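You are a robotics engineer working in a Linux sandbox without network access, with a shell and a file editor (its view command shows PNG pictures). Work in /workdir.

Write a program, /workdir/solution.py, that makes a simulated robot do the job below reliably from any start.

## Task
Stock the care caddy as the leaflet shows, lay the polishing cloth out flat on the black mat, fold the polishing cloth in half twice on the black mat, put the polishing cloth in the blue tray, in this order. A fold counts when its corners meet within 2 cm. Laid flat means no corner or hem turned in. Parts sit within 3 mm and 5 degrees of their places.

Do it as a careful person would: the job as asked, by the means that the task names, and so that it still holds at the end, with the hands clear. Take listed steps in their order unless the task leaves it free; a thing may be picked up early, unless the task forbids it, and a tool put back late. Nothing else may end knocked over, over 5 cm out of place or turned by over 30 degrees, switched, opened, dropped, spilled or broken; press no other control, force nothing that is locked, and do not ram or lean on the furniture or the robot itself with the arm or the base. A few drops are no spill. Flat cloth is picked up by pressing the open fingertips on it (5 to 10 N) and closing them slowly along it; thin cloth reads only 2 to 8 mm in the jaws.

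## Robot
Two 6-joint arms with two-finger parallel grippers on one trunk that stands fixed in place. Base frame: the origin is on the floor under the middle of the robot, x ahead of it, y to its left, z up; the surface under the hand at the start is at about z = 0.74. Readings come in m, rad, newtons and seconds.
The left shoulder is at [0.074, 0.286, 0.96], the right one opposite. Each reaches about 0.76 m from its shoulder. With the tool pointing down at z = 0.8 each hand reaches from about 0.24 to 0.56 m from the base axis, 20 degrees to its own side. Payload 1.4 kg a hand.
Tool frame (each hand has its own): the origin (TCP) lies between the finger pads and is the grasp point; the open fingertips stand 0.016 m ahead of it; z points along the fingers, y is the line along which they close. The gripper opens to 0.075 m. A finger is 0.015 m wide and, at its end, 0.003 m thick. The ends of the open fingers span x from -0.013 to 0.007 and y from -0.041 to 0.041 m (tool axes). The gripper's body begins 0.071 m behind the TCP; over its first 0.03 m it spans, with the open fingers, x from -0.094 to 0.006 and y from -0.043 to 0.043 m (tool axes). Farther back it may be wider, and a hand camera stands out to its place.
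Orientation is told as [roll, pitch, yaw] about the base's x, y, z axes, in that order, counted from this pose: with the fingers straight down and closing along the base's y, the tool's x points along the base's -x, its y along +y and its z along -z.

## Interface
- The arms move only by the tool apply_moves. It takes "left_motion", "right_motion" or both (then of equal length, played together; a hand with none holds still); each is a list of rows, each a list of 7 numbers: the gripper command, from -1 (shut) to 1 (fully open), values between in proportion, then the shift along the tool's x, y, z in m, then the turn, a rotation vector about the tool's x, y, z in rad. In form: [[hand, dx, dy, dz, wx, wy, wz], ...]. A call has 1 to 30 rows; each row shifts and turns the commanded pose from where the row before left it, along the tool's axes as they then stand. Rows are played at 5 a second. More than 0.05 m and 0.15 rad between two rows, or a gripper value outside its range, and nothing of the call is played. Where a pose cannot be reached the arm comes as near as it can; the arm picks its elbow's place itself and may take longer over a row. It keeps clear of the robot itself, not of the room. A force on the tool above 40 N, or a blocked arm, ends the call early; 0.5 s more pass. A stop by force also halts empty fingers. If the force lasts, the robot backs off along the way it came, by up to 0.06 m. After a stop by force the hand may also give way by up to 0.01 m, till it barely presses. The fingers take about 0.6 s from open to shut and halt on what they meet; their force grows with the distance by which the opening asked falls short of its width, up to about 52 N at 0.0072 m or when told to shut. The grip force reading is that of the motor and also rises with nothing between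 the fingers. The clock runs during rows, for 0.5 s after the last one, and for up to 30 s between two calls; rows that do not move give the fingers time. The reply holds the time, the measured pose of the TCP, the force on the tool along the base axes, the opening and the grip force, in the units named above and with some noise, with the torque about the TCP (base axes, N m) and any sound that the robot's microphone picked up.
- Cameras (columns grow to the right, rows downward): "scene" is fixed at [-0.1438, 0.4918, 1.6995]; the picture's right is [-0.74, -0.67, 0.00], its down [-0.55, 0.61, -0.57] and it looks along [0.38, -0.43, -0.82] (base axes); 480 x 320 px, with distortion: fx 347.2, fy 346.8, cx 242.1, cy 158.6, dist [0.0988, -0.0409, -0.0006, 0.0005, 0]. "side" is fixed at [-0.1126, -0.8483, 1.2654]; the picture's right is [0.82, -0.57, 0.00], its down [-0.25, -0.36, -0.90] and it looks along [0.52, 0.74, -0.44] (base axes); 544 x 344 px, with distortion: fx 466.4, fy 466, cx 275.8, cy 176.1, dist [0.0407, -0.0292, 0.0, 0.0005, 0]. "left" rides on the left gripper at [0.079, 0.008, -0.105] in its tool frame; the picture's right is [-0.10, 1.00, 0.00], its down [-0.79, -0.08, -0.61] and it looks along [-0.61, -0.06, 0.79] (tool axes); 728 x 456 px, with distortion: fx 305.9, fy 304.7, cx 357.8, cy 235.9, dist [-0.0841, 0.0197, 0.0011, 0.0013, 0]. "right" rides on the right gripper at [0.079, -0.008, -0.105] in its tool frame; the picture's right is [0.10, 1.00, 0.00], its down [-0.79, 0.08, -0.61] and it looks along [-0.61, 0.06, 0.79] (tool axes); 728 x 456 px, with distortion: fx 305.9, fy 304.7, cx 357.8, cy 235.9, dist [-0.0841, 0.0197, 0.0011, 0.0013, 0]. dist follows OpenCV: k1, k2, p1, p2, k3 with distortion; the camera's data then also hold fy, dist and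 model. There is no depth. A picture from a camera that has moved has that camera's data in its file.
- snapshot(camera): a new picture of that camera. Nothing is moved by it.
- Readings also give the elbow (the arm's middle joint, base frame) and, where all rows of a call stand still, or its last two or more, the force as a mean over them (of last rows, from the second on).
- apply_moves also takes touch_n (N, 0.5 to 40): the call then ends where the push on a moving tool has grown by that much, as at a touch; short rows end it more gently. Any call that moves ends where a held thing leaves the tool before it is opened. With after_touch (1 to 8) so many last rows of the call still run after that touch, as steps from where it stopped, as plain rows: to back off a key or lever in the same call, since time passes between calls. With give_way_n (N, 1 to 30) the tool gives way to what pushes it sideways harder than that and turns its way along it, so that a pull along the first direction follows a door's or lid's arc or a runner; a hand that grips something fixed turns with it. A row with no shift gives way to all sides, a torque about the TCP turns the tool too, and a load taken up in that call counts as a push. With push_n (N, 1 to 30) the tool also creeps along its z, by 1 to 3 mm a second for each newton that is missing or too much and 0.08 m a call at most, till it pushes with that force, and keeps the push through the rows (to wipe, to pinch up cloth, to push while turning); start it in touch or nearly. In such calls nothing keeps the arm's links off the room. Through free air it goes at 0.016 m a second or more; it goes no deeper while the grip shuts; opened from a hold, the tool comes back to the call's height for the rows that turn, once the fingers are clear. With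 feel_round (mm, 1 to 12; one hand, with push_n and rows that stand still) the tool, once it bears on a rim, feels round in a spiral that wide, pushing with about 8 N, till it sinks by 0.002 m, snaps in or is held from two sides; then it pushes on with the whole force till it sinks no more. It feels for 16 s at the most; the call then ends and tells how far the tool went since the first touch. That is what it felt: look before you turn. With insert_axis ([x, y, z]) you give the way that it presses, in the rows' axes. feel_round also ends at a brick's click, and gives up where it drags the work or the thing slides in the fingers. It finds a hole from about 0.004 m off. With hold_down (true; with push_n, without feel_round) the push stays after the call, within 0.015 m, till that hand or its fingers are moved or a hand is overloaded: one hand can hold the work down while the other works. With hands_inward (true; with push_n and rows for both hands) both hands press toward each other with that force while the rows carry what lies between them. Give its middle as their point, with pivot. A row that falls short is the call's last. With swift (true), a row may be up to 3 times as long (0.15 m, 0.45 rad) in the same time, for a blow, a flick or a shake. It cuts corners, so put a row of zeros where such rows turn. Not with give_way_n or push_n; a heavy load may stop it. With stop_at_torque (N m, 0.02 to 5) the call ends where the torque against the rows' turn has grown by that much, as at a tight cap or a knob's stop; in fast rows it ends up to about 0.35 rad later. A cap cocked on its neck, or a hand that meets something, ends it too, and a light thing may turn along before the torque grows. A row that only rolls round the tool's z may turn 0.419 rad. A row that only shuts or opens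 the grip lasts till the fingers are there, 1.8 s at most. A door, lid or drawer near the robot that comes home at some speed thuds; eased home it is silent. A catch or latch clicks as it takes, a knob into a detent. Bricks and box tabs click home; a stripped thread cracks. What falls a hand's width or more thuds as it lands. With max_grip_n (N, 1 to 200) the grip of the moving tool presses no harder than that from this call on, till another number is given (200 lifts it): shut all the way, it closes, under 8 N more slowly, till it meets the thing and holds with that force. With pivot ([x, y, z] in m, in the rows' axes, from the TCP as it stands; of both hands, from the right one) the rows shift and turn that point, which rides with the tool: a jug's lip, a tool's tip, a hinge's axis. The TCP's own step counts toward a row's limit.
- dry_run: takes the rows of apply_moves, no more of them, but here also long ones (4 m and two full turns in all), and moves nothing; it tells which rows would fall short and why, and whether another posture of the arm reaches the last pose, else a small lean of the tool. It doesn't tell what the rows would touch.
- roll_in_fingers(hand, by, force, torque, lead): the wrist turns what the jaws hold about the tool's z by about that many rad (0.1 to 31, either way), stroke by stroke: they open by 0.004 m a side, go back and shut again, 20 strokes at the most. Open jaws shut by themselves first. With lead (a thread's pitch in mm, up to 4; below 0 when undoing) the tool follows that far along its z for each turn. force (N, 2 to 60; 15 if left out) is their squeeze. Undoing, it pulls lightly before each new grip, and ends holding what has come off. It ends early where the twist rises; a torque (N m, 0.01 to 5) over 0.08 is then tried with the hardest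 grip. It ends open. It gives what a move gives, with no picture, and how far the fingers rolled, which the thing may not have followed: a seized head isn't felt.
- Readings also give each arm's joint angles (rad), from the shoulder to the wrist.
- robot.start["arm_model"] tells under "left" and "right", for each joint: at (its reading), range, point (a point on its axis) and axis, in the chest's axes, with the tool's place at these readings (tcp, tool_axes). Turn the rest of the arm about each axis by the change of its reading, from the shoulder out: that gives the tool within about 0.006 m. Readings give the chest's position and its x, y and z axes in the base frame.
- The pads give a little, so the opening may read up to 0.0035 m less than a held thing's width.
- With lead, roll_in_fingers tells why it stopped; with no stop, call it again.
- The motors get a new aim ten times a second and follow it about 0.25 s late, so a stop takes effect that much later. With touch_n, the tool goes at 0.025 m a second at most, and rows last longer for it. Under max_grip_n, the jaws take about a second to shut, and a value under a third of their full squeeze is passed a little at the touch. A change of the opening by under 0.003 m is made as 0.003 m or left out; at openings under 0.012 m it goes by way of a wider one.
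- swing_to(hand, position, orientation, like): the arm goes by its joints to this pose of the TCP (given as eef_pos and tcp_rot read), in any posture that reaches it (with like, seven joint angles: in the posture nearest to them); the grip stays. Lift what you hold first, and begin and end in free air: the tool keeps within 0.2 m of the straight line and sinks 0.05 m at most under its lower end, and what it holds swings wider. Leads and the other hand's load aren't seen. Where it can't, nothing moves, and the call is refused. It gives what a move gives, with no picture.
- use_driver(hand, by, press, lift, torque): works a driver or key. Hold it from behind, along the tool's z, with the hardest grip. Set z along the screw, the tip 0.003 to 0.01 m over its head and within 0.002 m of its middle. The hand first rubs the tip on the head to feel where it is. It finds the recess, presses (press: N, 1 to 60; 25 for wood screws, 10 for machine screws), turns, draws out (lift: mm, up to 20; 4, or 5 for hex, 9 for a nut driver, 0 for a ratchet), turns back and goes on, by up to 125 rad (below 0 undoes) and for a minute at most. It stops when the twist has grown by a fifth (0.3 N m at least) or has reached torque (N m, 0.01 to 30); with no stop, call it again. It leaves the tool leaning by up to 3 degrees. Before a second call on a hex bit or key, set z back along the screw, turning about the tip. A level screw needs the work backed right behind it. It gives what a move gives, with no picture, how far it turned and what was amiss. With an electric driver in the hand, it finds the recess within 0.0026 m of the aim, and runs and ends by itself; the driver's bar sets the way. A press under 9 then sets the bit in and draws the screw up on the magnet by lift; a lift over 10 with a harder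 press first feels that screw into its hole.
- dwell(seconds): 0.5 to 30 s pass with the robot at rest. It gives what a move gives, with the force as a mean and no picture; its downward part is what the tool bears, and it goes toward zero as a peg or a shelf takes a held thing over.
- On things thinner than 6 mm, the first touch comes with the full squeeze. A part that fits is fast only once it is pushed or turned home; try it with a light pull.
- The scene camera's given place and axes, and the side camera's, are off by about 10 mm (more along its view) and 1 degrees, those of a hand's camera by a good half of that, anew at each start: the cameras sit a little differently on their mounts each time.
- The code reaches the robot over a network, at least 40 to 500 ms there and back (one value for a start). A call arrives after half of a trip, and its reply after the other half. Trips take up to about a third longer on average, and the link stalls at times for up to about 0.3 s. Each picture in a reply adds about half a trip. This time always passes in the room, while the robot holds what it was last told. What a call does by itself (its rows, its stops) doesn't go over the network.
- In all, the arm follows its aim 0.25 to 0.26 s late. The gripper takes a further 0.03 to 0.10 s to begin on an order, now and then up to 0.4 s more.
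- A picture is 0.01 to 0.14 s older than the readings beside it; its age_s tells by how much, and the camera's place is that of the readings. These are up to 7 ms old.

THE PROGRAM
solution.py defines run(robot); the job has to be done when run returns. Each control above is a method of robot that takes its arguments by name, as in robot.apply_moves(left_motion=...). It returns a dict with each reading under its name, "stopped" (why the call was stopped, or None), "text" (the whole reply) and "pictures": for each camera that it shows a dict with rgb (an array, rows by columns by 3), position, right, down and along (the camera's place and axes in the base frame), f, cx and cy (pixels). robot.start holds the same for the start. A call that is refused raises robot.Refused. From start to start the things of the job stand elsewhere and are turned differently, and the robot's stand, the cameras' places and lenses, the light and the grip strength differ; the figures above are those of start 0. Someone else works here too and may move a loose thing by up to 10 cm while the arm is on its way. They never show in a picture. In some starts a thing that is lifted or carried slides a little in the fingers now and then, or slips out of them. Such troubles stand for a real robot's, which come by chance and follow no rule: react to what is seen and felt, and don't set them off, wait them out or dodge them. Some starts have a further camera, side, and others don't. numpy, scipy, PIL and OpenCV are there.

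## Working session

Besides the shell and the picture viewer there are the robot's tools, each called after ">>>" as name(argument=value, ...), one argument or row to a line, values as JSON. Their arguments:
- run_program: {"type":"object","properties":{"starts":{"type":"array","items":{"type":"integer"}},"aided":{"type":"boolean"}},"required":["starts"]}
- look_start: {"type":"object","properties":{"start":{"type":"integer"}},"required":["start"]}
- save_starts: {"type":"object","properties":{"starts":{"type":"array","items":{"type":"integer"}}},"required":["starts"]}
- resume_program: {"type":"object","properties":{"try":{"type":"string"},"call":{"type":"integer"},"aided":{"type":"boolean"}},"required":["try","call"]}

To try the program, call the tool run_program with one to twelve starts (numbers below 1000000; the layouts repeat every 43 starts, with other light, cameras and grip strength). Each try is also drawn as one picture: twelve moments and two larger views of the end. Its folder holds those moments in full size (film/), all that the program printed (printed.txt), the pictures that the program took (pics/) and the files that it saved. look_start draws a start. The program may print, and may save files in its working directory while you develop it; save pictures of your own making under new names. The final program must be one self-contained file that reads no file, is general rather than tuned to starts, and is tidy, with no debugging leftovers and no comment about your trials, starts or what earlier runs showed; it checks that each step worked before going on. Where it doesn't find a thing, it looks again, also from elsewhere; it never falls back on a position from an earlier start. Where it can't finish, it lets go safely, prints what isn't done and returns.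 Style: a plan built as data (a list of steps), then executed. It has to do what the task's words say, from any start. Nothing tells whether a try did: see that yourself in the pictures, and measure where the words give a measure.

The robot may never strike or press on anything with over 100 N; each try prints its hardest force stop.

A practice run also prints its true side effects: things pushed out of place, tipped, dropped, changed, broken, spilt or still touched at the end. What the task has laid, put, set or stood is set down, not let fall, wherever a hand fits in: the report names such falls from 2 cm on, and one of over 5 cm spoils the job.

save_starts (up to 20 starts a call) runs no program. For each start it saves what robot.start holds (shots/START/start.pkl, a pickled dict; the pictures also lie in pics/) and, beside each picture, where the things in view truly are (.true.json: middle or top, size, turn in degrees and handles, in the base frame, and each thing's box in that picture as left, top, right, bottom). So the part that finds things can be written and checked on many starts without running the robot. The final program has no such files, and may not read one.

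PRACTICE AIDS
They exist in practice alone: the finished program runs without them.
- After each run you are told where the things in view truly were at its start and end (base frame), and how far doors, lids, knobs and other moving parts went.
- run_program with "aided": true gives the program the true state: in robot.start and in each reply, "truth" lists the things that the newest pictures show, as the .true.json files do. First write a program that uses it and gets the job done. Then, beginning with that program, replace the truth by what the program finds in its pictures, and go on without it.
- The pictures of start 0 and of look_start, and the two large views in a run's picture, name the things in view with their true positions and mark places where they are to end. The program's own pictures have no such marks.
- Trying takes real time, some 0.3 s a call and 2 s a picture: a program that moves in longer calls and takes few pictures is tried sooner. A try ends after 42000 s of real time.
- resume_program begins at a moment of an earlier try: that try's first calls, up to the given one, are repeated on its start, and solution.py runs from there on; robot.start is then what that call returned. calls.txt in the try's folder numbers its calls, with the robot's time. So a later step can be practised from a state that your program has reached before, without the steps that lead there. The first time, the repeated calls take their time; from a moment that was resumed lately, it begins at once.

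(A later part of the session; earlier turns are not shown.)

```bash
cd /workdir && cat src/e_room.py; cat dev/hooks.py dev/x_c.py dev/x_run.py dev/x_e.py dev/mk.sh dev/resume.txt
```

```text
# Balls (x, y, z, radius; tool axes) that cover a finger from its inner face outward, and the rest of the hand.
FINGER_BALLS = np.array([[x, y, z, radius] for xs, y, z, radius in [
    ((0.004, -0.002), 0.0, 0.013, 0.003), ((0.003, -0.005, -0.012), 0.001, 0.0, 0.004),
    ((0.002, -0.010, -0.022), 0.003, -0.013, 0.005), ((-0.001, -0.017, -0.033), 0.008, -0.03, 0.008),
    ((-0.004, -0.026, -0.046), 0.012, -0.052, 0.012)] for x in xs])
HAND_BALLS = np.array([[x, y, -0.083, 0.021] for x in (-0.012, -0.044, -0.076) for y in (-0.03, 0.0, 0.03)] + [
    [-0.044, 0.0, -0.11, 0.042], [-0.044, 0.0, -0.166, 0.045], [-0.044, 0.0, -0.216, 0.05],
    [0.03, 0.0, -0.135, 0.022], [0.085, 0.0, -0.115, 0.026]])
FINGER_BALL_COUNT = 2 * len(FINGER_BALLS)
ARMS_MARGIN = 0.025
TRUNK_X, TRUNK_Z = 0.163, 0.86


def arm_balls(arm, q, width):
    """Middles and radii of balls that cover a hand and its forearm, at one set of joint angles or several."""
    fingers = [FINGER_BALLS * [1, sign, 1, 1] + [0, sign * width / 2, 0, 0] for sign in (-1, 1)]
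    balls = np.vstack(fingers + [HAND_BALLS])
    tool, points, _ = arm.chain(q)
    elbow, wrist = points[..., 2:3, :], points[..., 3:4, :]
    forearm = elbow + np.linspace(0, 1, 5)[:, None] * (wrist - elbow)
    return np.concatenate([apply(tool, balls[:, :3]), forearm], -2), np.r_[balls[:, 3], 0.06, 0.042, 0.042, 0.042, 0.04]


def between(first, second):
    """The least room between the balls of two arms, for each of their postures."""
    distances = np.linalg.norm(first[0][..., :, None, :] - second[0][..., None, :, :], axis=-1)
    return np.min(distances - first[1][:, None] - second[1], axis=(-2, -1)) - ARMS_MARGIN


def beyond(offsets):
    """Distance from a solid, given how far a point lies outside each of its faces."""
    return np.linalg.norm(np.maximum(offsets, 0), axis=-1) + np.minimum(offsets.max(axis=-1), 0)


class Block:
    def __init__(self, pose, half):
        self.pose, self.half = pose, np.array(half, float)

    def distance(self, points):
        return beyond(np.abs(apply(inverse(self.pose), points)) - self.half)

    def corners(self):
        return apply(self.pose, self.half * [[x, y, z] for x in (-1, 1) for y in (-1, 1) for z in (-1, 1)])


class Rim(Block):
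    """The four walls of a tray."""

    def distance(self, points):
        inner = np.abs(apply(inverse(self.pose), points))[..., :2] - self.half[:2] + 0.008
        return np.maximum(super().distance(points), -inner.max(axis=-1))


class Post:
    """A cylinder that stands on this pose."""

    def __init__(self, pose, radius, height):
        self.pose, self.radius, self.height = pose, radius, height

    def distance(self, points):
        x, y, z = np.moveaxis(apply(inverse(self.pose), points), -1, 0)
        return beyond(np.stack([np.hypot(x, y) - self.radius, np.abs(z - self.height / 2) - self.height / 2], -1))

    def corners(self):
        return apply(self.pose, np.vstack([z * UP + self.radius * circle(10) for z in (0.0, self.height)]))


class Room:
    """What the arms must keep clear of; slack is how far they may come into the margin round the robot's own body."""

    BODY = {"robot": Block(standing([TRUNK_X - 0.2, 0.0, TRUNK_Z - 0.2]), (0.208, 0.43, 0.208)),
            "left shoulder": Post(standing([0.06, 0.3, 0.72]), 0.06, 0.3), "right shoulder": Post(standing([0.06, -0.3, 0.72]), 0.06, 0.3)}

    def __init__(self):
        self.things, self.slack = dict(self.BODY), 0.0

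    def distance(self, points, skip=()):
        return np.min([thing.distance(points) + self.slack * (name in self.BODY)
                       for name, thing in self.things.items() if name not in skip], axis=0)

    def clearance(self, balls, skip=()):
        middles, radii = balls
        height = middles[..., 2] - MAT_Z
        height[..., :FINGER_BALL_COUNT] += 0.025
        return np.min(np.minimum(height, self.distance(middles, skip)) - radii, axis=-1)

# ---------------- development hooks ----------------
import pickle, time, os, sys, traceback
np.set_printoptions(precision=3, suppress=True, linewidth=200)
_LOG = open('log.txt', 'w')
_STATE = dict(calls=0, truth={}, t0=time.time(), shots=0, t=0)
def say(*a):
    print(f"[{_STATE['calls']} t{_STATE['t']} r{time.time()-_STATE['t0']:.0f}]", *a, file=_LOG, flush=True)
def TR(name='polishing cloth'):
    return _STATE['truth'].get(name)
class Spy:
    def __init__(self, robot):
        self._r = robot; self.start = robot.start; self.Refused = robot.Refused
        _STATE['truth'].update({t['name']: t for t in robot.start.get('truth', [])})
    def __getattr__(self, name):
        f = getattr(self._r, name)
        def call(**kw):
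            r = f(**kw); _STATE['calls'] += 1; _STATE['t'] = r.get('t', _STATE['t'])
            _STATE['truth'].update({t['name']: t for t in r.get('truth', [])})
            odd = {k: v for k, v in r.items() if k not in ('text', 'truth', 'pictures', 't', 'taken') and not k.startswith(('left_', 'right_', 'chest')) and 'joints allow' not in k and k != 'stops so far' and v is not None}
            if odd and name != 'dry_run': say('   note', name, {k: v for k, v in kw.items() if 'motion' not in k}, str(odd)[:330])
            return r
        return call
    def __getstate__(self): return dict(start=self.start)
    def __setstate__(self, d): self.__dict__.update(d); self._r = None
_look = Cell.look
def _spy_look(self, side, *a, **k):
    v = _look(self, side, *a, **k); _STATE['shots'] += 1
    os.makedirs('views', exist_ok=True)
    v.name = f"{_STATE['calls']:03d}_{side}"
    d = {k: x for k, x in v.__dict__.items() if k not in ('images', 'hidden', 'rgb')}
    d['png'] = cv2.imencode('.png', v.rgb)[1]; d['hid'] = np.packbits(v.hidden); d['truth'] = dict(_STATE['truth']); d['tag'] = _STATE.get('tag')
    d['tools'] = {s: self.pose(s) for s in SIDES}; d['widths'] = {s: self.hands[s].width for s in SIDES}; d['mat'] = None if self.mat is None else self.mat.place
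    pickle.dump(d, open(f'views/{v.name}.pkl', 'wb'))
    return v
Cell.look = _spy_look
def tag(t): _STATE['tag'] = t
_CALLS = open('calls.log', 'w')
_take = Rig.take
def _spy_take(self, reply):
    r = _take(self, reply); c = _STATE.get('cell')
    if c: print(_STATE['calls'], _STATE['t'], sys._getframe(2).f_code.co_name, *[f"{s[0]} tips {((c.tips(s) - MAT_Z*UP)*1000).round().astype(int).tolist()} aim {((h.aim - h.pose)[:3, 3]*1000).round().astype(int).tolist()} F {h.force.round(1).tolist()} w {h.width*1000:.1f} |".replace(', ', ',') for s, h in self.hands.items()], file=_CALLS, flush=True)
    return r
Rig.take = _spy_take
_cell = Cell.__init__
def _spy_cell(self, robot): _cell(self, robot); _STATE['cell'] = self
Cell.__init__ = _spy_cell

I = lambda v: str((np.array(v)*1000).round().astype(int).tolist()).replace(' ', '')
def corners(): return np.array(TR()['own_corners'])
def label(g):
    if not isinstance(g, Grasp): return g
    d = np.linalg.norm((corners() - g.tip)[:, :2], axis=1); return f"{np.argmin(d)}{'' if np.sort(d)[1] > 0.035 else '+'}" if d.min() < 0.022 else '-'
def state(h, t):
    k = corners(); D = np.linalg.norm(k[:, None, :2]-k[None, :, :2], axis=2); f = h.seen; more = ''
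    if f.area > 0.07 or not t.startswith('S'):
        q = Quad(f); ids = [int(np.argmin(np.linalg.norm(k-p, axis=1))) for p in q.corners]
        more = f"sides {I(q.sides)} miss {I(q.missing)} fill {q.fill:.3f} yaw {math.degrees(q.yaw):.0f} off {I((q.middle-h.best_place())[:2])}"
        if t.startswith('S'): more += f" true {I([(k[i]-p)@w for i, p, w in zip(ids, q.corners, q.inwards)])} z {I(k[ids, 2]-0.744)}"
        else: more += ' MEET ' + str({f'{i}{j}': int(D[i, j]*1000) for i in range(4) for j in range(i) if D[i, j] < 0.12}).replace(' ', '').replace("'", '')
    say('STATE', t, f"open {TR()['lies_open']} area {f.area:.4f}", more); checkpoint(h.cell, things=h.cell.room.things, tray=h.cell.tray.place, caddy=h.cell.caddy.place)
def checkpoint(c, **more):
    os.makedirs('ck', exist_ok=True)
    st = {k: v for k, v in c.rig.robot.start.items() if k != 'pictures'}
    if not os.path.exists('ck/start.pkl'): pickle.dump(dict(st, pictures={s: c.rig.robot.start['pictures'][s] for s in SIDES}), open('ck/start.pkl', 'wb'))
    more['things'] = {n: (type(t).__name__, t.__dict__) for n, t in more['things'].items()}
    pickle.dump(dict(hands={s: {k: v for k, v in h.__dict__.items() if k != 'arm'} for s, h in c.hands.items()}, errors={s: a.errors for s, a in c.arms.items()},
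                     mat=c.mat.place, truth=dict(_STATE['truth']), calls=_STATE['calls'], **more), open(f"ck/{_STATE['calls']}.pkl", 'wb'))
def resume(robot):
    """dev/resume.txt: RUN CALL [words]"""
    when = lambda w: float([l for l in open(f'/workdir/runs/{w[0]}/calls.txt') if l.split()[0] == w[1]][0].split()[1])
    words = min((l.split() for l in open('/workdir/dev/resume.txt') if l.strip()), key=lambda w: abs(when(w) - robot.start['t'])); d = pickle.load(open(f'/workdir/runs/{words[0]}/ck/{words[1]}.pkl', 'rb'))
    robot.start = pickle.load(open(f'/workdir/runs/{words[0]}/ck/start.pkl', 'rb')); c = Cell(robot)
    for s in SIDES: c.hands[s].__dict__.update(d['hands'][s]); c.arms[s].errors = d['errors'][s]
    c.mat, c.tray, c.caddy = Mat(d['mat']), Tray(d['tray']), Caddy(d['caddy']); _STATE['truth'] = d['truth']; _STATE['calls'] = d['calls']
    for n, (k, x) in d['things'].items(): t = globals()[k].__new__(globals()[k]); t.__dict__.update(x); c.room.things[n] = t
    return c, d, words[2:]
def short_trace(): return ' | '.join(l.strip()[-70:] for l in traceback.format_exc().splitlines() if ('File' in l and 'solution' in l) or 'Error' in l)[-500:]
def attempt(h, f, t):
    tag('do ' + t)
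    try: f()
    except Hindered as e: say('HINDERED', t, e); h.put_down(); ok = False
    else: ok = True
    tag('over ' + t); h.find(); state(h, t); return ok
def parts_by_truth(c):
    for p in PARTS:
        if TR(p.name): c.room.things[p.name] = p.post(standing(at_height(TR(p.name)['centre'], TR(p.name)['foot_top_z'][0])))
def cloth_job(h, rounds=12, first=0):
    if first <= 0:
        for n in range(rounds):
            if h.is_flat(): say('FLAT', n); break
            attempt(h, h.spread, f'S{n}')
        if h.seen.area < 0.075: return
    if first <= 1 and not attempt(h, h.fold_once, 'F1'): return
    if first <= 2 and not attempt(h, h.fold_again, 'F2'): return
    if first <= 3: q = Quad(h.seen); attempt(h, lambda: h.square_up(q.corners[0], q.inwards[0]), 'Q')
    tag('do put'); h.put_away(); tag('over tray'); v = h.find_tray(); h.seen = h.look_round(at_height(h.cell.tray.place, MAT_Z), [v]); state(h, 'T')
    say('in tray', I(np.abs(apply(inverse(level_frame(h.cell.tray.place)), h.seen.outline)[:, :2]).max(0)), TR()['top_z'])
def run(robot):
    robot = Spy(robot); c = Cell(robot); tag('survey')
    try:
        c.survey(); say('mat', c.mat.place); parts_by_truth(c); h = Folding(c); tag('over S'); h.find(); state(h, 'S'); cloth_job(h)
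    except Exception: say('ERROR', short_trace())
def peek(h, side, corner, inward, t, k, yaw=None):
    c = h.cell; yaw = heading(inward) if yaw is None else yaw
    opts = h.options(side, at_height(corner, MAT_Z), yaw); _, yaw, lean = opts[0]
    c.travel({side: c.above(side, with_tips_at(at_height(corner, MAT_Z), tool_axes(yaw, lean)), 0.07)}, {side: OPEN_WIDTH}, rest=1)
    tag('x ' + t); f = h.close_up(side, corner, 0.13); p = f.corner(corner, inward); q = corners()[k]
    if p is not None: say('PEEK', t, 'off', I(p-corner), 'miss', int(1000*np.min((f.outline-p)@inward)), 'true in/side/z', I([(q-p)@inward, (q-p)@np.cross(UP, inward), q[2]-MAT_Z]))
    else: say('PEEK', t, 'none', I(q))
    return corner if p is None else p
def setup(h, i):
    q = Quad(h.seen); k = int(np.argmin(np.linalg.norm(corners()-q.corners[i], axis=1)))
    return h.CORNER_HANDS[i], at_height(q.corners[i], MAT_Z), q.inwards[i], k
def wipe(h, i, offsets=(0, 0.006, -0.006), force=3.0, start=0.05):
    side, corner, inward, k = setup(h, i); O = other_side(side); c = h.cell; c.travel({O: c.home(O)})
    corner = at_height(peek(h, side, corner, inward, 'before', k), MAT_Z)
    for off in offsets:
        p = corner + off*np.cross(UP, inward); anchor = corner + 0.3*inward
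        team = h.pick(h.teams({side: h.strokes(side, p + start*inward, p - 0.01*inward), O: h.strokes(O, anchor, anchor)}), 0.0)
        say('team', [(t.side, round(math.degrees(heading(t.poses[0][:3, 1]) - heading(inward))) - 90, round(math.degrees(math.acos(-t.poses[0][2, 2])))) for t in team])
        h.hover({t.side: t.poses[0] for t in team}, 0.0, 0.04)
        h.press({t.side: t.poses[0] for t in team}, [force if t.side == side else 10.0 for t in team])
        for n in range(3):
            c.shift({side: -(start+0.01)/3*inward}, speed=0.06, rest=1); tag('x wiping'); c.look(side); say('  at', I(c.tips(side) - corner), c.hands[side].force, I(corners()[k] - corner))
        h.lift_off(SIDES)
        corner = at_height(peek(h, side, corner, inward, f'wiped {off}', k), MAT_Z)
def drag(h, side, a, b, force=5):
    team = h.pick(h.teams({side: h.strokes(side, at_height(a, MAT_Z), at_height(b, MAT_Z))}), 0.0)
    h.hover({side: team[0].poses[0]}, 0.0, 0.04); h.slide(team, force)
def edge(h, i):
    side, corner, inward, k = setup(h, i); O = other_side(side); c = h.cell; c.travel({O: c.home(O)}); out = np.array([0, c.hands[side].sign, 0])
    corner = at_height(peek(h, side, corner, inward, 'before', k), MAT_Z); gap_ = MAT_HALF[1] - (corner - h.middle) @ out + 0.05
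    a = corner + 0.075*inward; drag(h, side, a, a + gap_*out); corner = corner + gap_*out
    corner = at_height(peek(h, side, corner, inward, 'out', k), MAT_Z)
    a = corner + 0.11*inward; drag(h, side, a, a - gap_*out); corner = corner - gap_*out
    peek(h, side, corner, inward, 'back', k)
def run(robot):
    robot = Spy(robot); c, d, words = resume(robot); h = Folding(c)
    try:
        tag('over R'); h.find(); state(h, 'S'); eval(' '.join(words)); tag('over E'); h.find(); state(h, 'S')
    except Exception: say('ERROR', short_trace())
#!/bin/bash
cd /workdir; cat src/*.py "$@" > solution.py; python3 -m py_compile solution.py && wc -l solution.py; date
055_start8 103 wipe(h, 1)
055_start5 140 wipe(h, 3)
055_start0 118 edge(h, 3)
```

```bash
cd /workdir && cat src/j_stocking.py
```

```text
class Carry:
    """A way to move a part: the hand's poses at both ends and between, the part's width there and the opening for it."""

    def __init__(self, cost, grip, end, width, opening):
        self.cost, self.grip, self.end, self.width, self.opening = cost, grip, end, width, opening
        self.stations = None


class Stocking:
    """Finding the parts and standing each in its hole, with the right hand."""

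    SIDE = "right"
    STANCES = [(0.17, 0.24, 0.0), (0.13, 0.24, -0.7), (0.13, 0.24, 0.7), (0.03, 0.22, 0.0), (0.24, 0.3, -0.3)]
    DIP = 0.003  # how far a slanted part's near edge lies below the middle of its foot
    # The way of a part's foot into its hole, as (outward, upward, slant) from the middle of the rim.
    ENTRY = (0.006, 0.009, 1)
    DIVE = [(0.004, 0.0, 1), (-0.003, -0.005, 1), (-0.001, -0.009, 0), (0.0, -HOLE_DEPTH - 0.003, 0)]
    TRIES = [(0, 0), (0, 0), (0.002, 0.0015), (0.002, -0.0015), (-0.003, 0)]  # outward and sideways of where the hole is seen

    def __init__(self, cell):
        self.cell, self.hand, self.things = cell, cell.hands[self.SIDE], cell.room.things
        self.loose, self.poses = list(PARTS), {}
        self.way = self.held = None

    def note(self, part, pose):
        self.poses[part] = pose
        self.things[part.name] = part.post(pose)

    def forget(self, part):
        self.poses.pop(part, None)
        self.things.pop(part.name, None)

    def note_caddy(self, caddy):
        self.cell.caddy = caddy
        self.things["caddy"] = Block(*caddy.box())
        for part in set(PARTS) - set(self.loose):
            self.note(part, self.seat_of(part))

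    def seat_of(self, part):
        return standing(self.cell.caddy.hole(part.name) - HOLE_DEPTH * UP)

    def stands(self, part):
        pose = self.poses[part]
        return pose[2, 2] > 0.99 and pose[2, 3] < MAT_Z + 0.003 and self.things["caddy"].distance(pose[:3, 3]) > 0.005

    def masked(self, view):
        """Pixels that the parts cover."""
        return np.any([view.hidden] + [view.covered_by(part.post(pose).corners(), 3) for part, pose in self.poses.items()], axis=0)

    def spot(self, view):
        """Notes where the picture shows loose parts standing on the table, and returns those."""
        found = []
        for part in self.loose:
            for foot in part.candidates(view, self.cell.mat.place + [-0.02, -0.28, 0], (0.28, 0.42), 18):
                pose = standing(at_height(foot, self.cell.ground(foot)))
                if self.things["caddy"].distance(foot + 0.01 * UP) > 0.005 and part.oddness(view, pose[None])[0] < 11:
                    seen, share = part.match(view, pose, (4, 3), [0.01, 0.01, 0.003] + [0.001] * 3)
                    found.append((min(share, 0.75) - part.oddness(view, seen[None])[0] / 14, part, at_height(seen[:3, 3], pose[2, 3])))
        taken = {}
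        for score, part, foot in sorted(found, key=lambda f: -f[0]):
            if score > 0.25 and part not in taken and all(apart(foot, at) > 0.028 for at in taken.values()):
                taken[part] = foot
                self.note(part, standing(foot))
        return set(taken)

    def spot_tumbled(self, part, views, centre, half, least):
        """Notes how the pictures show a part lying; true if they do."""
        found = []
        for view in views:
            own = view.hidden
            view.hidden = np.any([own] + [view.covered_by(thing.corners()) for name, thing in self.things.items()
                                          if name == "leaflet" or name in HOLES and name != part.name], axis=0)
            found.append(part.tumbled(view, centre, half))
            view.hidden = own
        score, pose = max(found, key=lambda f: f[0])
        say('  tumbled', part.name, [round(f[0], 2) for f in found], pose is not None and (apply(pose, part.height / 2 * UP), pose[:3, 2]), TR(part.name))
        if score > least:
            self.note(part, frame(rot(math.acos(pose[2, 2]) * unit(np.cross(UP, pose[:3, 2]))) @ rot(heading(pose[:3, 2]) * UP), pose[:3, 3]))
        return score > least

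    def search(self, part):
        """Looks for the loose parts, from one place after another till it has seen them all; true if it saw this one."""
        cell, seen, views = self.cell, set(), []
        for stance in self.STANCES:
            view = cell.look_at(self.SIDE, cell.caddy.place, *stance)
            if not seen:
                score, caddy = locate(view, Caddy, cell.caddy.place, 0.13, 30, self.masked(view))
                if score > 0.3 and apart(caddy.place, cell.caddy.place) > 0.012:
                    cell.caddy = caddy
                if not self.poses:
                    cell.learn([view], [cell.mat, cell.caddy])
                self.note_caddy(cell.caddy)
            seen |= self.spot(view)
            views.append(view)
            if len(seen) == len(self.loose):
                return True
        for beside in (0.2, -0.2, None):
            seen |= {other for other in self.loose
                     if other not in seen and self.spot_tumbled(other, views, cell.caddy.place - [0.06, 0, 0], 0.36, 0.52)}
            if part in seen or beside is None:
                return part in seen
            views = [cell.look_at(self.SIDE, cell.caddy.place + [0, beside, 0], back, 0.22, 3 * beside) for back in (0.15, 0.0)]
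            seen |= self.spot(views[0]) | self.spot(views[1])

    @staticmethod
    def holding(part, pose, yaw, lean):
        """The hand's pose when it holds the part at this pose."""
        return pose @ frame(tool_axes(yaw, lean), part.grip_height * UP)

    def slant(self, part, outward):
        """The turn that leans a part's top toward the robot."""
        return math.asin(self.DIP / part.radius) * np.cross(outward, UP)

    def tightness(self, part, poses, lean, width, skip=()):
        """Yaws at which the hand can come down on a part that stands at these poses, with a cost for each."""
        foot = poses[0][:3, 3]
        radial = self.cell.radial(self.SIDE, foot)
        yaws = radial + np.radians(np.arange(-105, 106, 15))
        grips = np.array([raised(self.holding(part, pose, yaws, lean), rise) for pose in poses for rise in (0.0, 0.025, 0.06)])
        room = self.cell.room_at(self.SIDE, grips, width, (part.name, *skip)).min(axis=0)
        eyes = (grips[2] @ self.cell.arms[self.SIDE].mount())[:, :3, 3]
        blind = eyes[:, 0] + (foot[0] - part.radius - eyes[:, 0]) * (eyes[:, 2] - TRUNK_Z) / (eyes[:, 2] - foot[2]) < TRUNK_X + 0.008
        return [(120 * max(0.016 - r, 0) + 0.15 * abs(yaw - radial) + 2 * b, yaw) for r, yaw, b in zip(room, yaws, blind) if r > 0.001]

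    def ways_to_hole(self, part):
        """All ways to carry a standing part into its hole."""
        pose, seat, opening = self.poses[part], self.seat_of(part), min(OPEN_WIDTH, part.grip_width + 0.024)
        entry = seat @ frame(rot(self.slant(part, level(self.cell.radial(self.SIDE, seat[:3, 3])))), HOLE_DEPTH * UP)
        ways = []
        for lean in np.radians([0, 8, 16, 24, 32]):
            placings = [(cost, yaw, self.holding(part, seat, yaw, lean))
                        for cost, yaw in self.tightness(part, [seat, entry], lean, part.free_width, ["caddy"])]
            for picking, first in self.tightness(part, [pose], lean, opening):
                grip = self.holding(part, pose, first, lean)
                ways += [Carry(picking + 1.5 * placing + abs(lean - 0.15) + 0.1 * abs(last - first), grip, end, part.grip_width, opening)
                         for placing, last, end in placings]
        return ways

    def tumbled_grips(self, part):
        """The likeliest grips on a tumbled part, across it or end to end, as (cost, pose in its axes, width, opening)."""
        cell, side, pose = self.cell, self.SIDE, self.poses[part]
        yaws, leans, backs = map(np.ravel, np.meshgrid(np.radians(np.arange(0, 360, 30)), np.radians(np.arange(-180, 180, 6)), (0.002, 0.008)))
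        hands = frame(tool_axes(yaws, leans), np.zeros(3)) @ standing(-np.outer(backs, UP))
        kinds = [(0.5 * np.abs(leans), standing((part.grip_height - 0.004) * UP), part.grip_width),
                 (2 + 99 * np.abs(np.sin(yaws)), frame(rot([math.pi / 2, 0, 0]), part.height / 2 * UP), part.height)]
        kinds += [(2 + 0.5 * np.abs(leans), standing((low + high) / 2 * UP), 2 * radius)
                  for low, high, radius in part.walls if 2 * radius < part.grip_width - 0.01]
        found = []
        for cost, centre, width in kinds:
            for spare in [spare for spare in (0.021, 0.008) if width + spare <= OPEN_WIDTH + 1e-6]:
                poses = pose @ centre @ hands
                middles, radii = cell.balls(side, poses, width + spare)
                room = np.min([cell.room_at(side, raised(poses, rise), width + spare, [part.name]) for rise in (0.0, 0.025, 0.06)], axis=0)
                free = (np.min(middles[..., 2] - radii, axis=1) > cell.ground(pose[:3, 3]) + 0.001) & (poses[:, 2, 2] < -0.6)
                costs = cost + 100 * np.maximum(0.014 - room, 0) + 20 * backs + 2 * np.abs(poses[:, 2, 1]) - 90 * spare
                found += [(costs[i], centre @ hands[i], width, width + spare) for i in np.flatnonzero(free & (room > -0.002) & (costs < 9))]
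        return sorted(found, key=lambda f: f[0])[:40]

    def ways_to_mat(self, part):
        """Ways to stand a part on the mat, or else to lay it there the way it is best taken."""
        cell, side, pose, ways = self.cell, self.SIDE, self.poses[part], []
        for picking, grip, width, opening in self.tumbled_grips(part):
            for spot in cell.mat.place + [[0.04, -0.11, 0], [-0.04, -0.11, 0], [-0.11, -0.11, 0]]:
                inward = cell.radial(side, spot) + math.pi
                turns = [(4 * abs(tilt), rot(yaw * UP) @ rot(tilt * grip[:3, 1])) for yaw in np.radians(np.arange(0, 360, 15))
                         for tilt in (0.0, 0.1, -0.1, 0.2, -0.2) if abs(grip[2, 1]) < 0.5]
                turns += [(4 + 0.2 * abs(aside) + 20 * abs(spot[0] - 0.39), rot((inward + aside - heading(pose[:3, 2])) * UP) @ pose[:3, :3])
                          for aside in (0.0, 0.8, -0.8, 1.6, -1.6)]
                axes = np.array([turn for _, turn in turns])
                lowest = (part.corners() @ axes[:, 2].T).min(axis=0)
                ends = frame(axes, at_height(spot, MAT_Z - 0.002) - np.outer(lowest, UP)) @ grip
                room = np.min([cell.room_at(side, raised(ends, rise), opening, [part.name]) for rise in (0.0, 0.06)], axis=0)
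                ways += [Carry(picking + cost + 60 * max(0.014 - r, 0) + 0.2 * gap(pose @ grip, end)[1] + 5 * max(0.3 - spot[0], 0),
                               pose @ grip, end, width, opening) for (cost, _), r, end in zip(turns, room, ends) if r > 0.003]
        return ways

    def route(self, part, way):
        """Poses that carry the part from above its grip to above its end, as low as the way is clear; or None."""
        points = apply(inverse(way.grip) @ self.poses[part], part.corners())
        aside = np.cross(UP, unit((way.end - way.grip)[:3, 3] * [1, 1, 0]))
        for height, detour in sorted(((h, d) for h in (0.782, 0.812, 0.835, 0.865) for d in (0, 0.05, -0.05, 0.1, -0.1)),
                                     key=lambda choice: choice[0] + 0.2 * abs(choice[1])):
            stations = [raised(pose, max(0.0, height - apply(pose, points)[:, 2].min()))
                        for pose in (way.grip, shifted(blend(way.grip, way.end, 0.5), detour * aside), way.end)]
            fine = np.vstack([blend(a, b, np.linspace(0, 1, 10)) for a, b in zip(stations, stations[1:])])
            room = self.cell.room_at(self.SIDE, fine, way.width, [part.name])
            clear = self.cell.room.distance(apply(fine, points), [part.name]).min(axis=1)
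            if all(space.min() > max(0.0, min(0.012, space[0] - 0.001, space[-1] - 0.001)) for space in (room, clear)):
                return stations
        return None

    def choose(self, part, ways, spent):
        """The cheapest of these ways that the robot can go, or None; grips like those already spent cost more."""
        refused = []
        for way in sorted(ways, key=lambda way: way.cost + sum(gap(way.grip, pose)[1] < 0.2 for pose in spent))[:300]:
            way.stations = not any(np.array_equal(way.grip, pose) for pose in refused) and self.route(part, way)
            if way.stations and not self.cell.can({self.SIDE: [raised(way.grip, 0.06), shifted(way.grip, [-0.004, 0, -0.002])]}, way.opening):
                refused.append(way.grip)
            elif way.stations and self.cell.can({self.SIDE: way.stations + [way.end]}, way.width):
                return way
        return None

    def plan(self, part, spent):
        """A way into the hole; or to the mat, for a better grip, where there is none or it keeps failing."""
        kinds = [self.ways_to_hole, self.ways_to_mat] if self.stands(part) else [self.ways_to_mat]
        for slack, kind in itertools.product((0.0, 0.012, 0.025), kinds[::-1] if len(spent) % 3 == 2 else kinds):
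            self.cell.room.slack = slack
            way = self.choose(part, kind(part), spent)
            self.cell.room.slack = 0.0
            if way:
                return way
        raise Trouble(f"there is no clear way to carry the {part.name}")

    def holds(self):
        return abs(self.hand.width - self.way.width + 0.001) < 0.007 and self.hand.grip < -0.9

    def grip(self):
        """Comes down on a part from just above and takes hold of it."""
        cell, side = self.cell, self.SIDE
        cell.move({side: raised(self.way.grip, 0.035)}, speed=0.1)
        cell.rig.trim([side], 0.002)
        if cell.move({side: self.way.grip}, speed=0.08, rest=1):
            return False
        cell.rig.trim([side])
        cell.set_grips({side: grip_for(self.way.width + 0.004)}, 2)
        cell.set_grips({side: -1.0}, 2)
        return self.holds()

    def fetch(self, part, spent):
        """Plans a way for the part and takes hold of it; false if it is no longer where it was."""
        cell, side = self.cell, self.SIDE
        for _ in range(4):
            known, stood = dict(self.poses), self.stands(part)
            way = self.way = self.plan(part, spent)
            try:
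                cell.travel({side: raised(way.grip, 0.06)}, {side: way.opening}, rest=1)
            except Hindered:
                break
            view = cell.look(side)
            if part not in self.spot(view) and not self.spot_tumbled(part, [view], way.grip[:3, 3], 0.06, 0.5 if stood else 0.35):
                break
            gripped = apply(inverse(known[part]), way.grip[:3, 3]) * UP
            moves = {other: apply(pose, gripped) - apply(known.get(other, np.eye(4)), gripped) for other, pose in self.poses.items()}
            if np.linalg.norm(list(moves.values()), axis=1).max() < 0.015 and known[part][:3, 2] @ self.poses[part][:3, 2] > 0.97:
                way.grip, way.stations[0] = shifted(way.grip, moves[part]), shifted(way.stations[0], moves[part])
                if not self.grip():
                    self.let_go(way.opening)
                    break
                self.held = inverse(cell.pose(side)) @ self.poses[part]
                self.held[1, 3] -= apply(self.held, gripped)[1]
                self.forget(part)
                return True
        spent.append(way.grip)
        return False

    def see_held(self, part, view):
        """Puts right how the part lies in the hand."""
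        eye, found = view.mount[:3, 3], []
        for starts in (guesses((0, 0.008, 0.001), (2, 0.006, 0.002)), guesses((0, 0.006, 0.0015), (2, 0.004, 0.002), (4, 0.35, 0.05)),
                       guesses((0, 0.018, 0.002), (2, 0.018, 0.002), (4, 0.2, 0.1))):
            seen = match_outline(view, part, lambda six: inverse(view.mount) @ nudge(six) @ self.held, (5, 3, 2),
                                 [0.01, 0.003, 0.01, 0.05, 0.3, 0.001], starts=starts)
            found += [(seen[2], shifted(nudge(seen[0]) @ self.held, part.BLUR * eye))] if seen else []
            if seen and seen[2] > 0.62:
                break
        share, held = max(found, key=lambda f: f[0], default=(0.0, None))
        say('  held', round(share, 2), len(found), held is not None and np.degrees(held[:2, 2]))
        if share > 0.4:
            self.held = held

    def see_caddy(self, view, hidden):
        """How the hand truly stands to the caddy, as a shift in its own axes; None if the caddy is not there."""
        caddy = self.cell.caddy
        seen = sight(view, caddy, caddy.place, (6, 4, 3), [0.008] * 3 + [0.01] * 3, hidden, guesses((0, 0.016, 0.002), (1, 0.016, 0.002)))
        return nudge(seen[0]) if seen and seen[2] > 0.6 else None

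    def measure(self, part):
        """That shift, from a new picture of the held part over the caddy; None if either is gone."""
        view = self.cell.look(self.SIDE)
        self.see_held(part, view)
        fix = self.see_caddy(view, self.masked(view) | view.covered_by(apply(view.tool @ self.held, part.corners()), 4))
        return fix if self.holds() else None

    def outward(self):
        """The level direction in which the arm's three pitch joints move the hand."""
        return level(self.hand.arm.solve(self.cell.pose(self.SIDE))[0] * self.hand.arm.axes[0, 2])

    def foot_off(self, part, fix):
        """How far the held part's foot is outward of, beside and above the middle of its hole's rim."""
        off, outward = (self.cell.pose(self.SIDE) @ fix @ self.held)[:3, 3] - self.cell.caddy.hole(part.name), self.outward()
        return np.array([off @ outward, off @ np.cross(UP, outward), off[2]])

    def setting(self, foot, turn=(0, 0, 0), fix=np.eye(4)):
        """The hand's pose in which the held part has its foot at this point, and stands upright but for that turn."""
        axes = (self.cell.pose(self.SIDE) @ fix @ self.held)[:3, :3]
        upright = rot(math.acos(min(axes[2, 2], 1)) * unit(np.cross(axes[:, 2], UP))) @ axes
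        return frame(rot(turn) @ upright, foot) @ inverse(self.held) @ inverse(fix)

    def entering(self, part, fix, out, up, slant):
        foot = self.cell.caddy.hole(part.name) + out * self.outward() + up * UP
        return self.setting(foot, slant * self.slant(part, self.outward()), fix)

    def line_up(self, part, fix):
        """Swings the arm about its first joint till the part is neither left nor right of its hole."""
        lever = apart(self.cell.caddy.hole(part.name), self.hand.arm.base) * self.hand.arm.axes[0, 2]
        for _ in range(5):
            aside = self.foot_off(part, fix)[1]
            say('    aside', self.foot_off(part, fix) * 1000)
            if abs(aside) < 0.0006:
                return
            self.cell.bend(self.SIDE, [[-0.8 * aside / lever, 0, 0, 0, 0, 0]])

    def dive(self, part, fix):
        """Slides the part in aslant, near edge first, and stands it up on its way down, unless the rim stops it."""
        arm = self.hand.arm
        for station in self.DIVE:
            for _ in range(2):
                reading = self.cell.arms[self.SIDE].reading_for(self.entering(part, fix, *station))
                self.cell.bend(self.SIDE, [(arm.solve(reading) - arm.solve(self.hand.pose)) * [0, 1, 1, 1, 0, 0]], speed=0.03)
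                say('    at', station, self.foot_off(part, fix) * 1000, self.hand.force)
                short = self.foot_off(part, fix)[2] - max(station[1], -HOLE_DEPTH)
                if short < 0.003 or self.hand.force[2] > 5:
                    break
            if short > 0.0055 or not self.holds():
                return

    def seat(self, part):
        """Lowers the held part into its hole; true once a picture shows it on the hole's floor."""
        cell, side, first = self.cell, self.SIDE, self.held
        fix = self.measure(part)
        for out, aside in self.TRIES:
            if fix is None or first[:3, 2] @ self.held[:3, 2] < math.cos(0.3):
                return False
            cell.move({side: self.entering(part, fix, *self.ENTRY)}, speed=0.05, rest=1)
            fix = self.measure(part)
            if fix is None:
                return False
            fix = shifted(fix, -cell.pose(side)[:3, :3].T @ (out * self.outward() + aside * np.cross(UP, self.outward())))
            self.line_up(part, fix)
            self.dive(part, fix)
            tag('seated'); fix = self.measure(part); tag('seat')
            say('  down', fix is not None and self.foot_off(part, fix) * 1000)
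            if fix is not None and self.foot_off(part, fix)[2] < 0.005 - HOLE_DEPTH:
                if self.foot_off(part, fix)[2] > 0.002 - HOLE_DEPTH:
                    cell.shift({side: -0.004 * UP}, speed=0.03)
                return True
            cell.shift({side: 0.015 * UP}, speed=0.05)
        return False

    def let_go(self, width):
        cell, side = self.cell, self.SIDE
        if self.hand.force[2] > 4:
            cell.shift({side: min(self.hand.force[2] - 2, 10) / 1500 * UP})
        cell.set_grips({side: max(self.hand.grip, grip_for(width))}, 3)
        pose = cell.pose(side)
        cell.move({side: shifted(pose, -0.06 * unit(pose[:3, 2] - UP))}, speed=0.1, persist=True)

    def put_back(self):
        """Carries the held part back to where it stood."""
        cell, side, spot = self.cell, self.SIDE, self.way.grip[:3, 3]
        cell.move({side: [raised(cell.pose(side), 0.02)] + self.way.stations[::-1]}, speed=0.1, persist=True)
        if self.holds():
            cell.move({side: self.setting(at_height(spot, cell.ground(spot) - 0.003))}, speed=0.06, rest=1)

    def set_down(self, part):
        """Lowers the held part on to the mat."""
        cell, side, end = self.cell, self.SIDE, self.way.end
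        self.see_held(part, cell.look(side))
        lowest = apply(end @ self.held, part.corners())[:, 2].min()
        cell.move({side: raised(end, MAT_Z - 0.003 - lowest)}, speed=0.05, rest=1)

    def seated(self, part, view):
        """Whether the picture shows the part upright in its hole."""
        seat = self.seat_of(part)
        fix = self.see_caddy(view, self.masked(view) | view.covered_by(part.post(seat).corners(), 3))
        if fix is not None:
            view.pose = view.tool @ fix @ view.mount
        pose, share = part.match(view, seat, (4, 3), [0.003, 0.003, 0.004, 0.03, 0.03, 0.001],
                                 starts=guesses((0, 0.003, 0.0015), (1, 0.003, 0.0015)))
        off, odd = apply(pose, part.height * UP) - apply(seat, part.height * UP), part.oddness(view, pose[None])[0]
        say('  seated?', off * 1000, np.degrees(pose[:2, 2]), round(share, 2), 'odd', round(odd, 1))
        return share - odd / 25 > 0.25 and np.linalg.norm(off) < 0.006 and pose[2, 2] > math.cos(0.09)

    def attempt(self, part, spent):
        """Finds the part, takes it and carries it one way; true if it is then seen in its hole."""
        cell, side = self.cell, self.SIDE
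        tag('search')
        if not self.search(part):
            raise Trouble(f"the {part.name} was not found")
        tag('fetch'); got = self.fetch(part, spent); way = self.way
        say('  fetch', part.name, got, str([np.round([*tips_of(p), math.degrees(heading(-p[:3, 0])), -math.degrees(math.asin(p[2, 0]))], 3).tolist() for p in (way.grip, way.end)]).replace(' ', ''), self.hand.width)
        if not got:
            return False
        tag('seat')
        carried = not cell.move({side: way.stations}, speed=0.1) and self.holds()
        if cell.ground(way.end[:3, 3]) == MAT_Z:
            if carried:
                self.set_down(part)
            self.let_go(way.opening); say('RIGHTED', carried)
            return False
        done = carried and self.seat(part)
        if not done and self.holds():
            spent += [way.grip, way.grip]; say('PUT BACK')
            self.put_back()
        self.let_go(part.free_width if done else way.opening)
        tag('check' if done else 'lost')
        ok = self.seated(part, cell.look(side)) or done and self.seated(part, cell.look_at(side, cell.caddy.place, 0.08, 0.15)); t = TR(part.name); say('  RESULT', part.name, done, ok, ((np.array(t['centre']) - TR('care caddy')['centre'])[:2] - HOLES[part.name][:2]) * 1000, t['foot_top_z'], t['tilt'])
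        return ok

    def stock(self, part):
        spent = []
        self.cell.travel({"left": self.cell.home("left")})
        for _ in range(8):
            with contextlib.suppress(Hindered):
                if self.attempt(part, spent):
                    self.loose.remove(part)
                    return self.note(part, self.seat_of(part))
        raise Trouble(f"the {part.name} could not be put in its hole")
```

```bash
cd /workdir && cat dev/xs.py dev/vv.py dev/x_stock.py dev/ls.sh; cat runs/056_start8/log.txt runs/057_start0/log.txt | cut -c1-220; ls runs/057_start0 runs/056_start8
```

```text
"""xs.py RUN... : close views tagged x..., and the last overview"""
from lib import *
ims=[];labs=[]; W=int(os.environ.get('W',330))
for r in sys.argv[1:]:
    run=glob.glob(f'runs/{r}_start*')[0] if '_' not in r else f'runs/{r}'
    for v in views(run,os.environ.get('T','x')):
        p=v.project(tips_of(v.tool)); im=marked(v); y0=int(np.clip(p[1]-170,0,v.height-300)); x0=int(p[0]-170)
        ims.append(im[y0:y0+300,x0:x0+340][::-1,::-1].copy()); labs.append(f'{r} {v.tag} {v.side[0]}')
    vs=views(run,'over')
    for a,b in zip(vs[::2],vs[1::2]): ims.append(drawtop([a,b],a.mat,0.22,tips=False)); labs.append(r)
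show(ims,int(os.environ.get('C',5)),W,labs)
"""vv.py run_start:call[:to] ... : full views, upright"""
from lib import *
ims=[];labs=[]
for a in sys.argv[1:]:
    r,*n=a.split(':'); lo=int(n[0]); hi=int(n[-1])
    for f in sorted(glob.glob(f'runs/{r}/views/*.pkl'),key=lambda f:int(os.path.basename(f).split('_')[0])):
        if lo<=int(os.path.basename(f).split('_')[0])<=hi:
            v=load_view(f)
            if not str(v.tag).startswith(os.environ.get('T','')): continue
            im=marked(v) if v.truth.get('polishing cloth') else v.rgb[...,::-1].copy()
            if os.environ.get('HID'): im[v.hidden]//=2
            ims.append(im[::-1,::-1].copy()); labs.append(f"{r[4:]} {v.name} {v.tag}")
show(ims,int(os.environ.get('C',3)),int(os.environ.get('W',560)),labs)
SAB = {2, 7, 9, 14, 21, 38}
def sabotage(k, part, rng):
    c = k.cell; c.travel({'left': c.home('left')}); tag('sab')
    if not k.search(part) or not k.stands(part) or not k.fetch(part, []): return
    w = k.way; c.move({'right': w.stations[0]}, speed=0.1)
    for _ in range(30):
        P = raised(blend(w.stations[0], w.stations[1], rng.uniform(0.2, 0.9)), 0.004); a = rng.uniform(-3.14, 3.14)
        mid = apply(P @ k.held, part.height/2*UP); G = standing(mid) @ frame(rot(0.8*level(a)), np.zeros(3)) @ standing(-mid) @ P
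        if c.room_at('right', G, 0.075) > 0.005 and c.room.distance(apply(G @ k.held, part.corners())).min() > 0.005: break
    c.move({'right': G}, speed=0.1); k.let_go(0.075); say('SABOTAGE', part.name)
def run(robot):
    robot = Spy(robot); c = Cell(robot); tag('survey'); n = int(os.getcwd().split('start')[-1]); rng = np.random.default_rng(n)
    try:
        c.survey(); say('mat', c.mat.place, TR('black mat')['top'], c.caddy.place, c.tray.place)
        k = Stocking(c)
        for part in PARTS:
            try:
                if n in SAB: sabotage(k, part, rng)
                k.stock(part)
            except Trouble as e: say('TROUBLE', e); k.loose.remove(part)
        tag('final'); c.look_at('right', c.caddy.place, 0.1, 0.26)
        tag('leaflet'); c.move({'right': c.stance('right', [c.mat.place[0]-0.02, c.mat.place[1]-0.2, 1.0], 0.0, 0.7)}, rest=1); c.look('right')
    except Exception: say(traceback.format_exc())
#!/bin/bash
# dev/ls.sh RUN [starts...]
r=$1; shift; cd /workdir/runs
for d in $( [ $# -gt 0 ] && for s in "$@"; do echo ${r}_start$s; done || ls -d ${r}_start*); do echo "== $d"; grep -v "${X:-no plan\|note\|mat \[}" $d/log.txt | sed 's/np.float64//g; s/np.int64//g; s/ r[0-9]*\]/]/; s/STATE //; s/ t[0-9.]*\]/]/' | cut -c1-${N:-210}; done
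[106 t169.3 r638] STATE S open 0.95 area 0.0778 sides [278,281,272,284] miss [9,14,4,-6] fill 0.952 yaw 1 off [-1,9] true [7,29,1,-3] z [16,11,1,11]
[109 t176.9 r647] PEEK before off [0,-2,0] miss 13 true in/side/z [31,-2,11]
[110 t176.9 r648] team [('left', -180, 0), ('right', -124, 16)]
[119 t187.9 r683]   at [-20,26,5] [-0.7  0.8  2.4] [-5,16,11]
[121 t189.3 r690]   at [-10,16,5] [-2.6  1.4  0.9] [4,6,12]
[123 t190.7 r698]   at [0,5,5] [-2.2  1.1  2.1] [11,-1,13]
[126 t194.9 r711] PEEK wiped 0 off [27,-23,0] miss 6 true in/side/z [26,-4,11]
[127 t194.9 r712] team [('left', -179, 0), ('right', -127, 16)]
[134 t203.6 r741]   at [-26,19,6] [-1.9  0.4  0.9] [-12,20,13]
[136 t204.9 r749]   at [-14,8,6] [-2.2  0.2  1. ] [-4,11,12]
[138 t206.3 r757]   at [0,-7,5] [-2.9 -0.4  0.5] [9,-1,4]
[141 t210.3 r767] PEEK wiped 0.006 off [1,0,0] miss -1 true in/side/z [11,-4,16]
[142 t210.3 r767] team [('left', -179, 0), ('right', -126, 16)]
[149 t218.9 r792]   at [-19,29,6] [-2.5  0.  -0.3] [0,6,15]
[151 t220.3 r799]   at [-7,18,6] [-3.4 -0.6  0.8] [6,1,14]
[153 t221.7 r809]   at [8,3,6] [-2.3  0.5  0.1] [9,0,11]
[156 t225.8 r820] PEEK wiped -0.006 off [2,-1,0] miss -5 true in/side/z [10,-3,16]
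[159 t230.1 r827] STATE S open 0.94 area 0.0771 sides [272,273,281,281] miss [4,6,-1,6] fill 0.927 yaw 1 off [23,-13] true [4,12,-3,1] z [17,16,1,5]
[121 t205.3 r731] STATE S open 0.96 area 0.0795 sides [278,285,280,289] miss [0,3,5,28] fill 0.965 yaw 5 off [-9,13] true [7,-5,-5,48] z [9,10,1,1]
[124 t211.9 r739] PEEK before off [-1,-6,0] miss 27 true in/side/z [45,15,1]
[135 t224.9 r772] PEEK out none [254,129,745]
[148 t240.5 r798] ERROR File "solution.py", line 2636, in run | File "solution.py", line 2632, in edge | File "solution.py", line 2602, in peek | File "solution.py", line 1119, in travel
runs/056_start8:
calls.log
calls.txt
ck
film
film.png
log.txt
pics
printed.txt
solution.py
views

runs/057_start0:
calls.log
calls.txt
ck
film
film.png
log.txt
pics
printed.txt
solution.py
views
```

```bash
cd /workdir && ./py dev/xs.py 056 057
```

```text
(no output)
```

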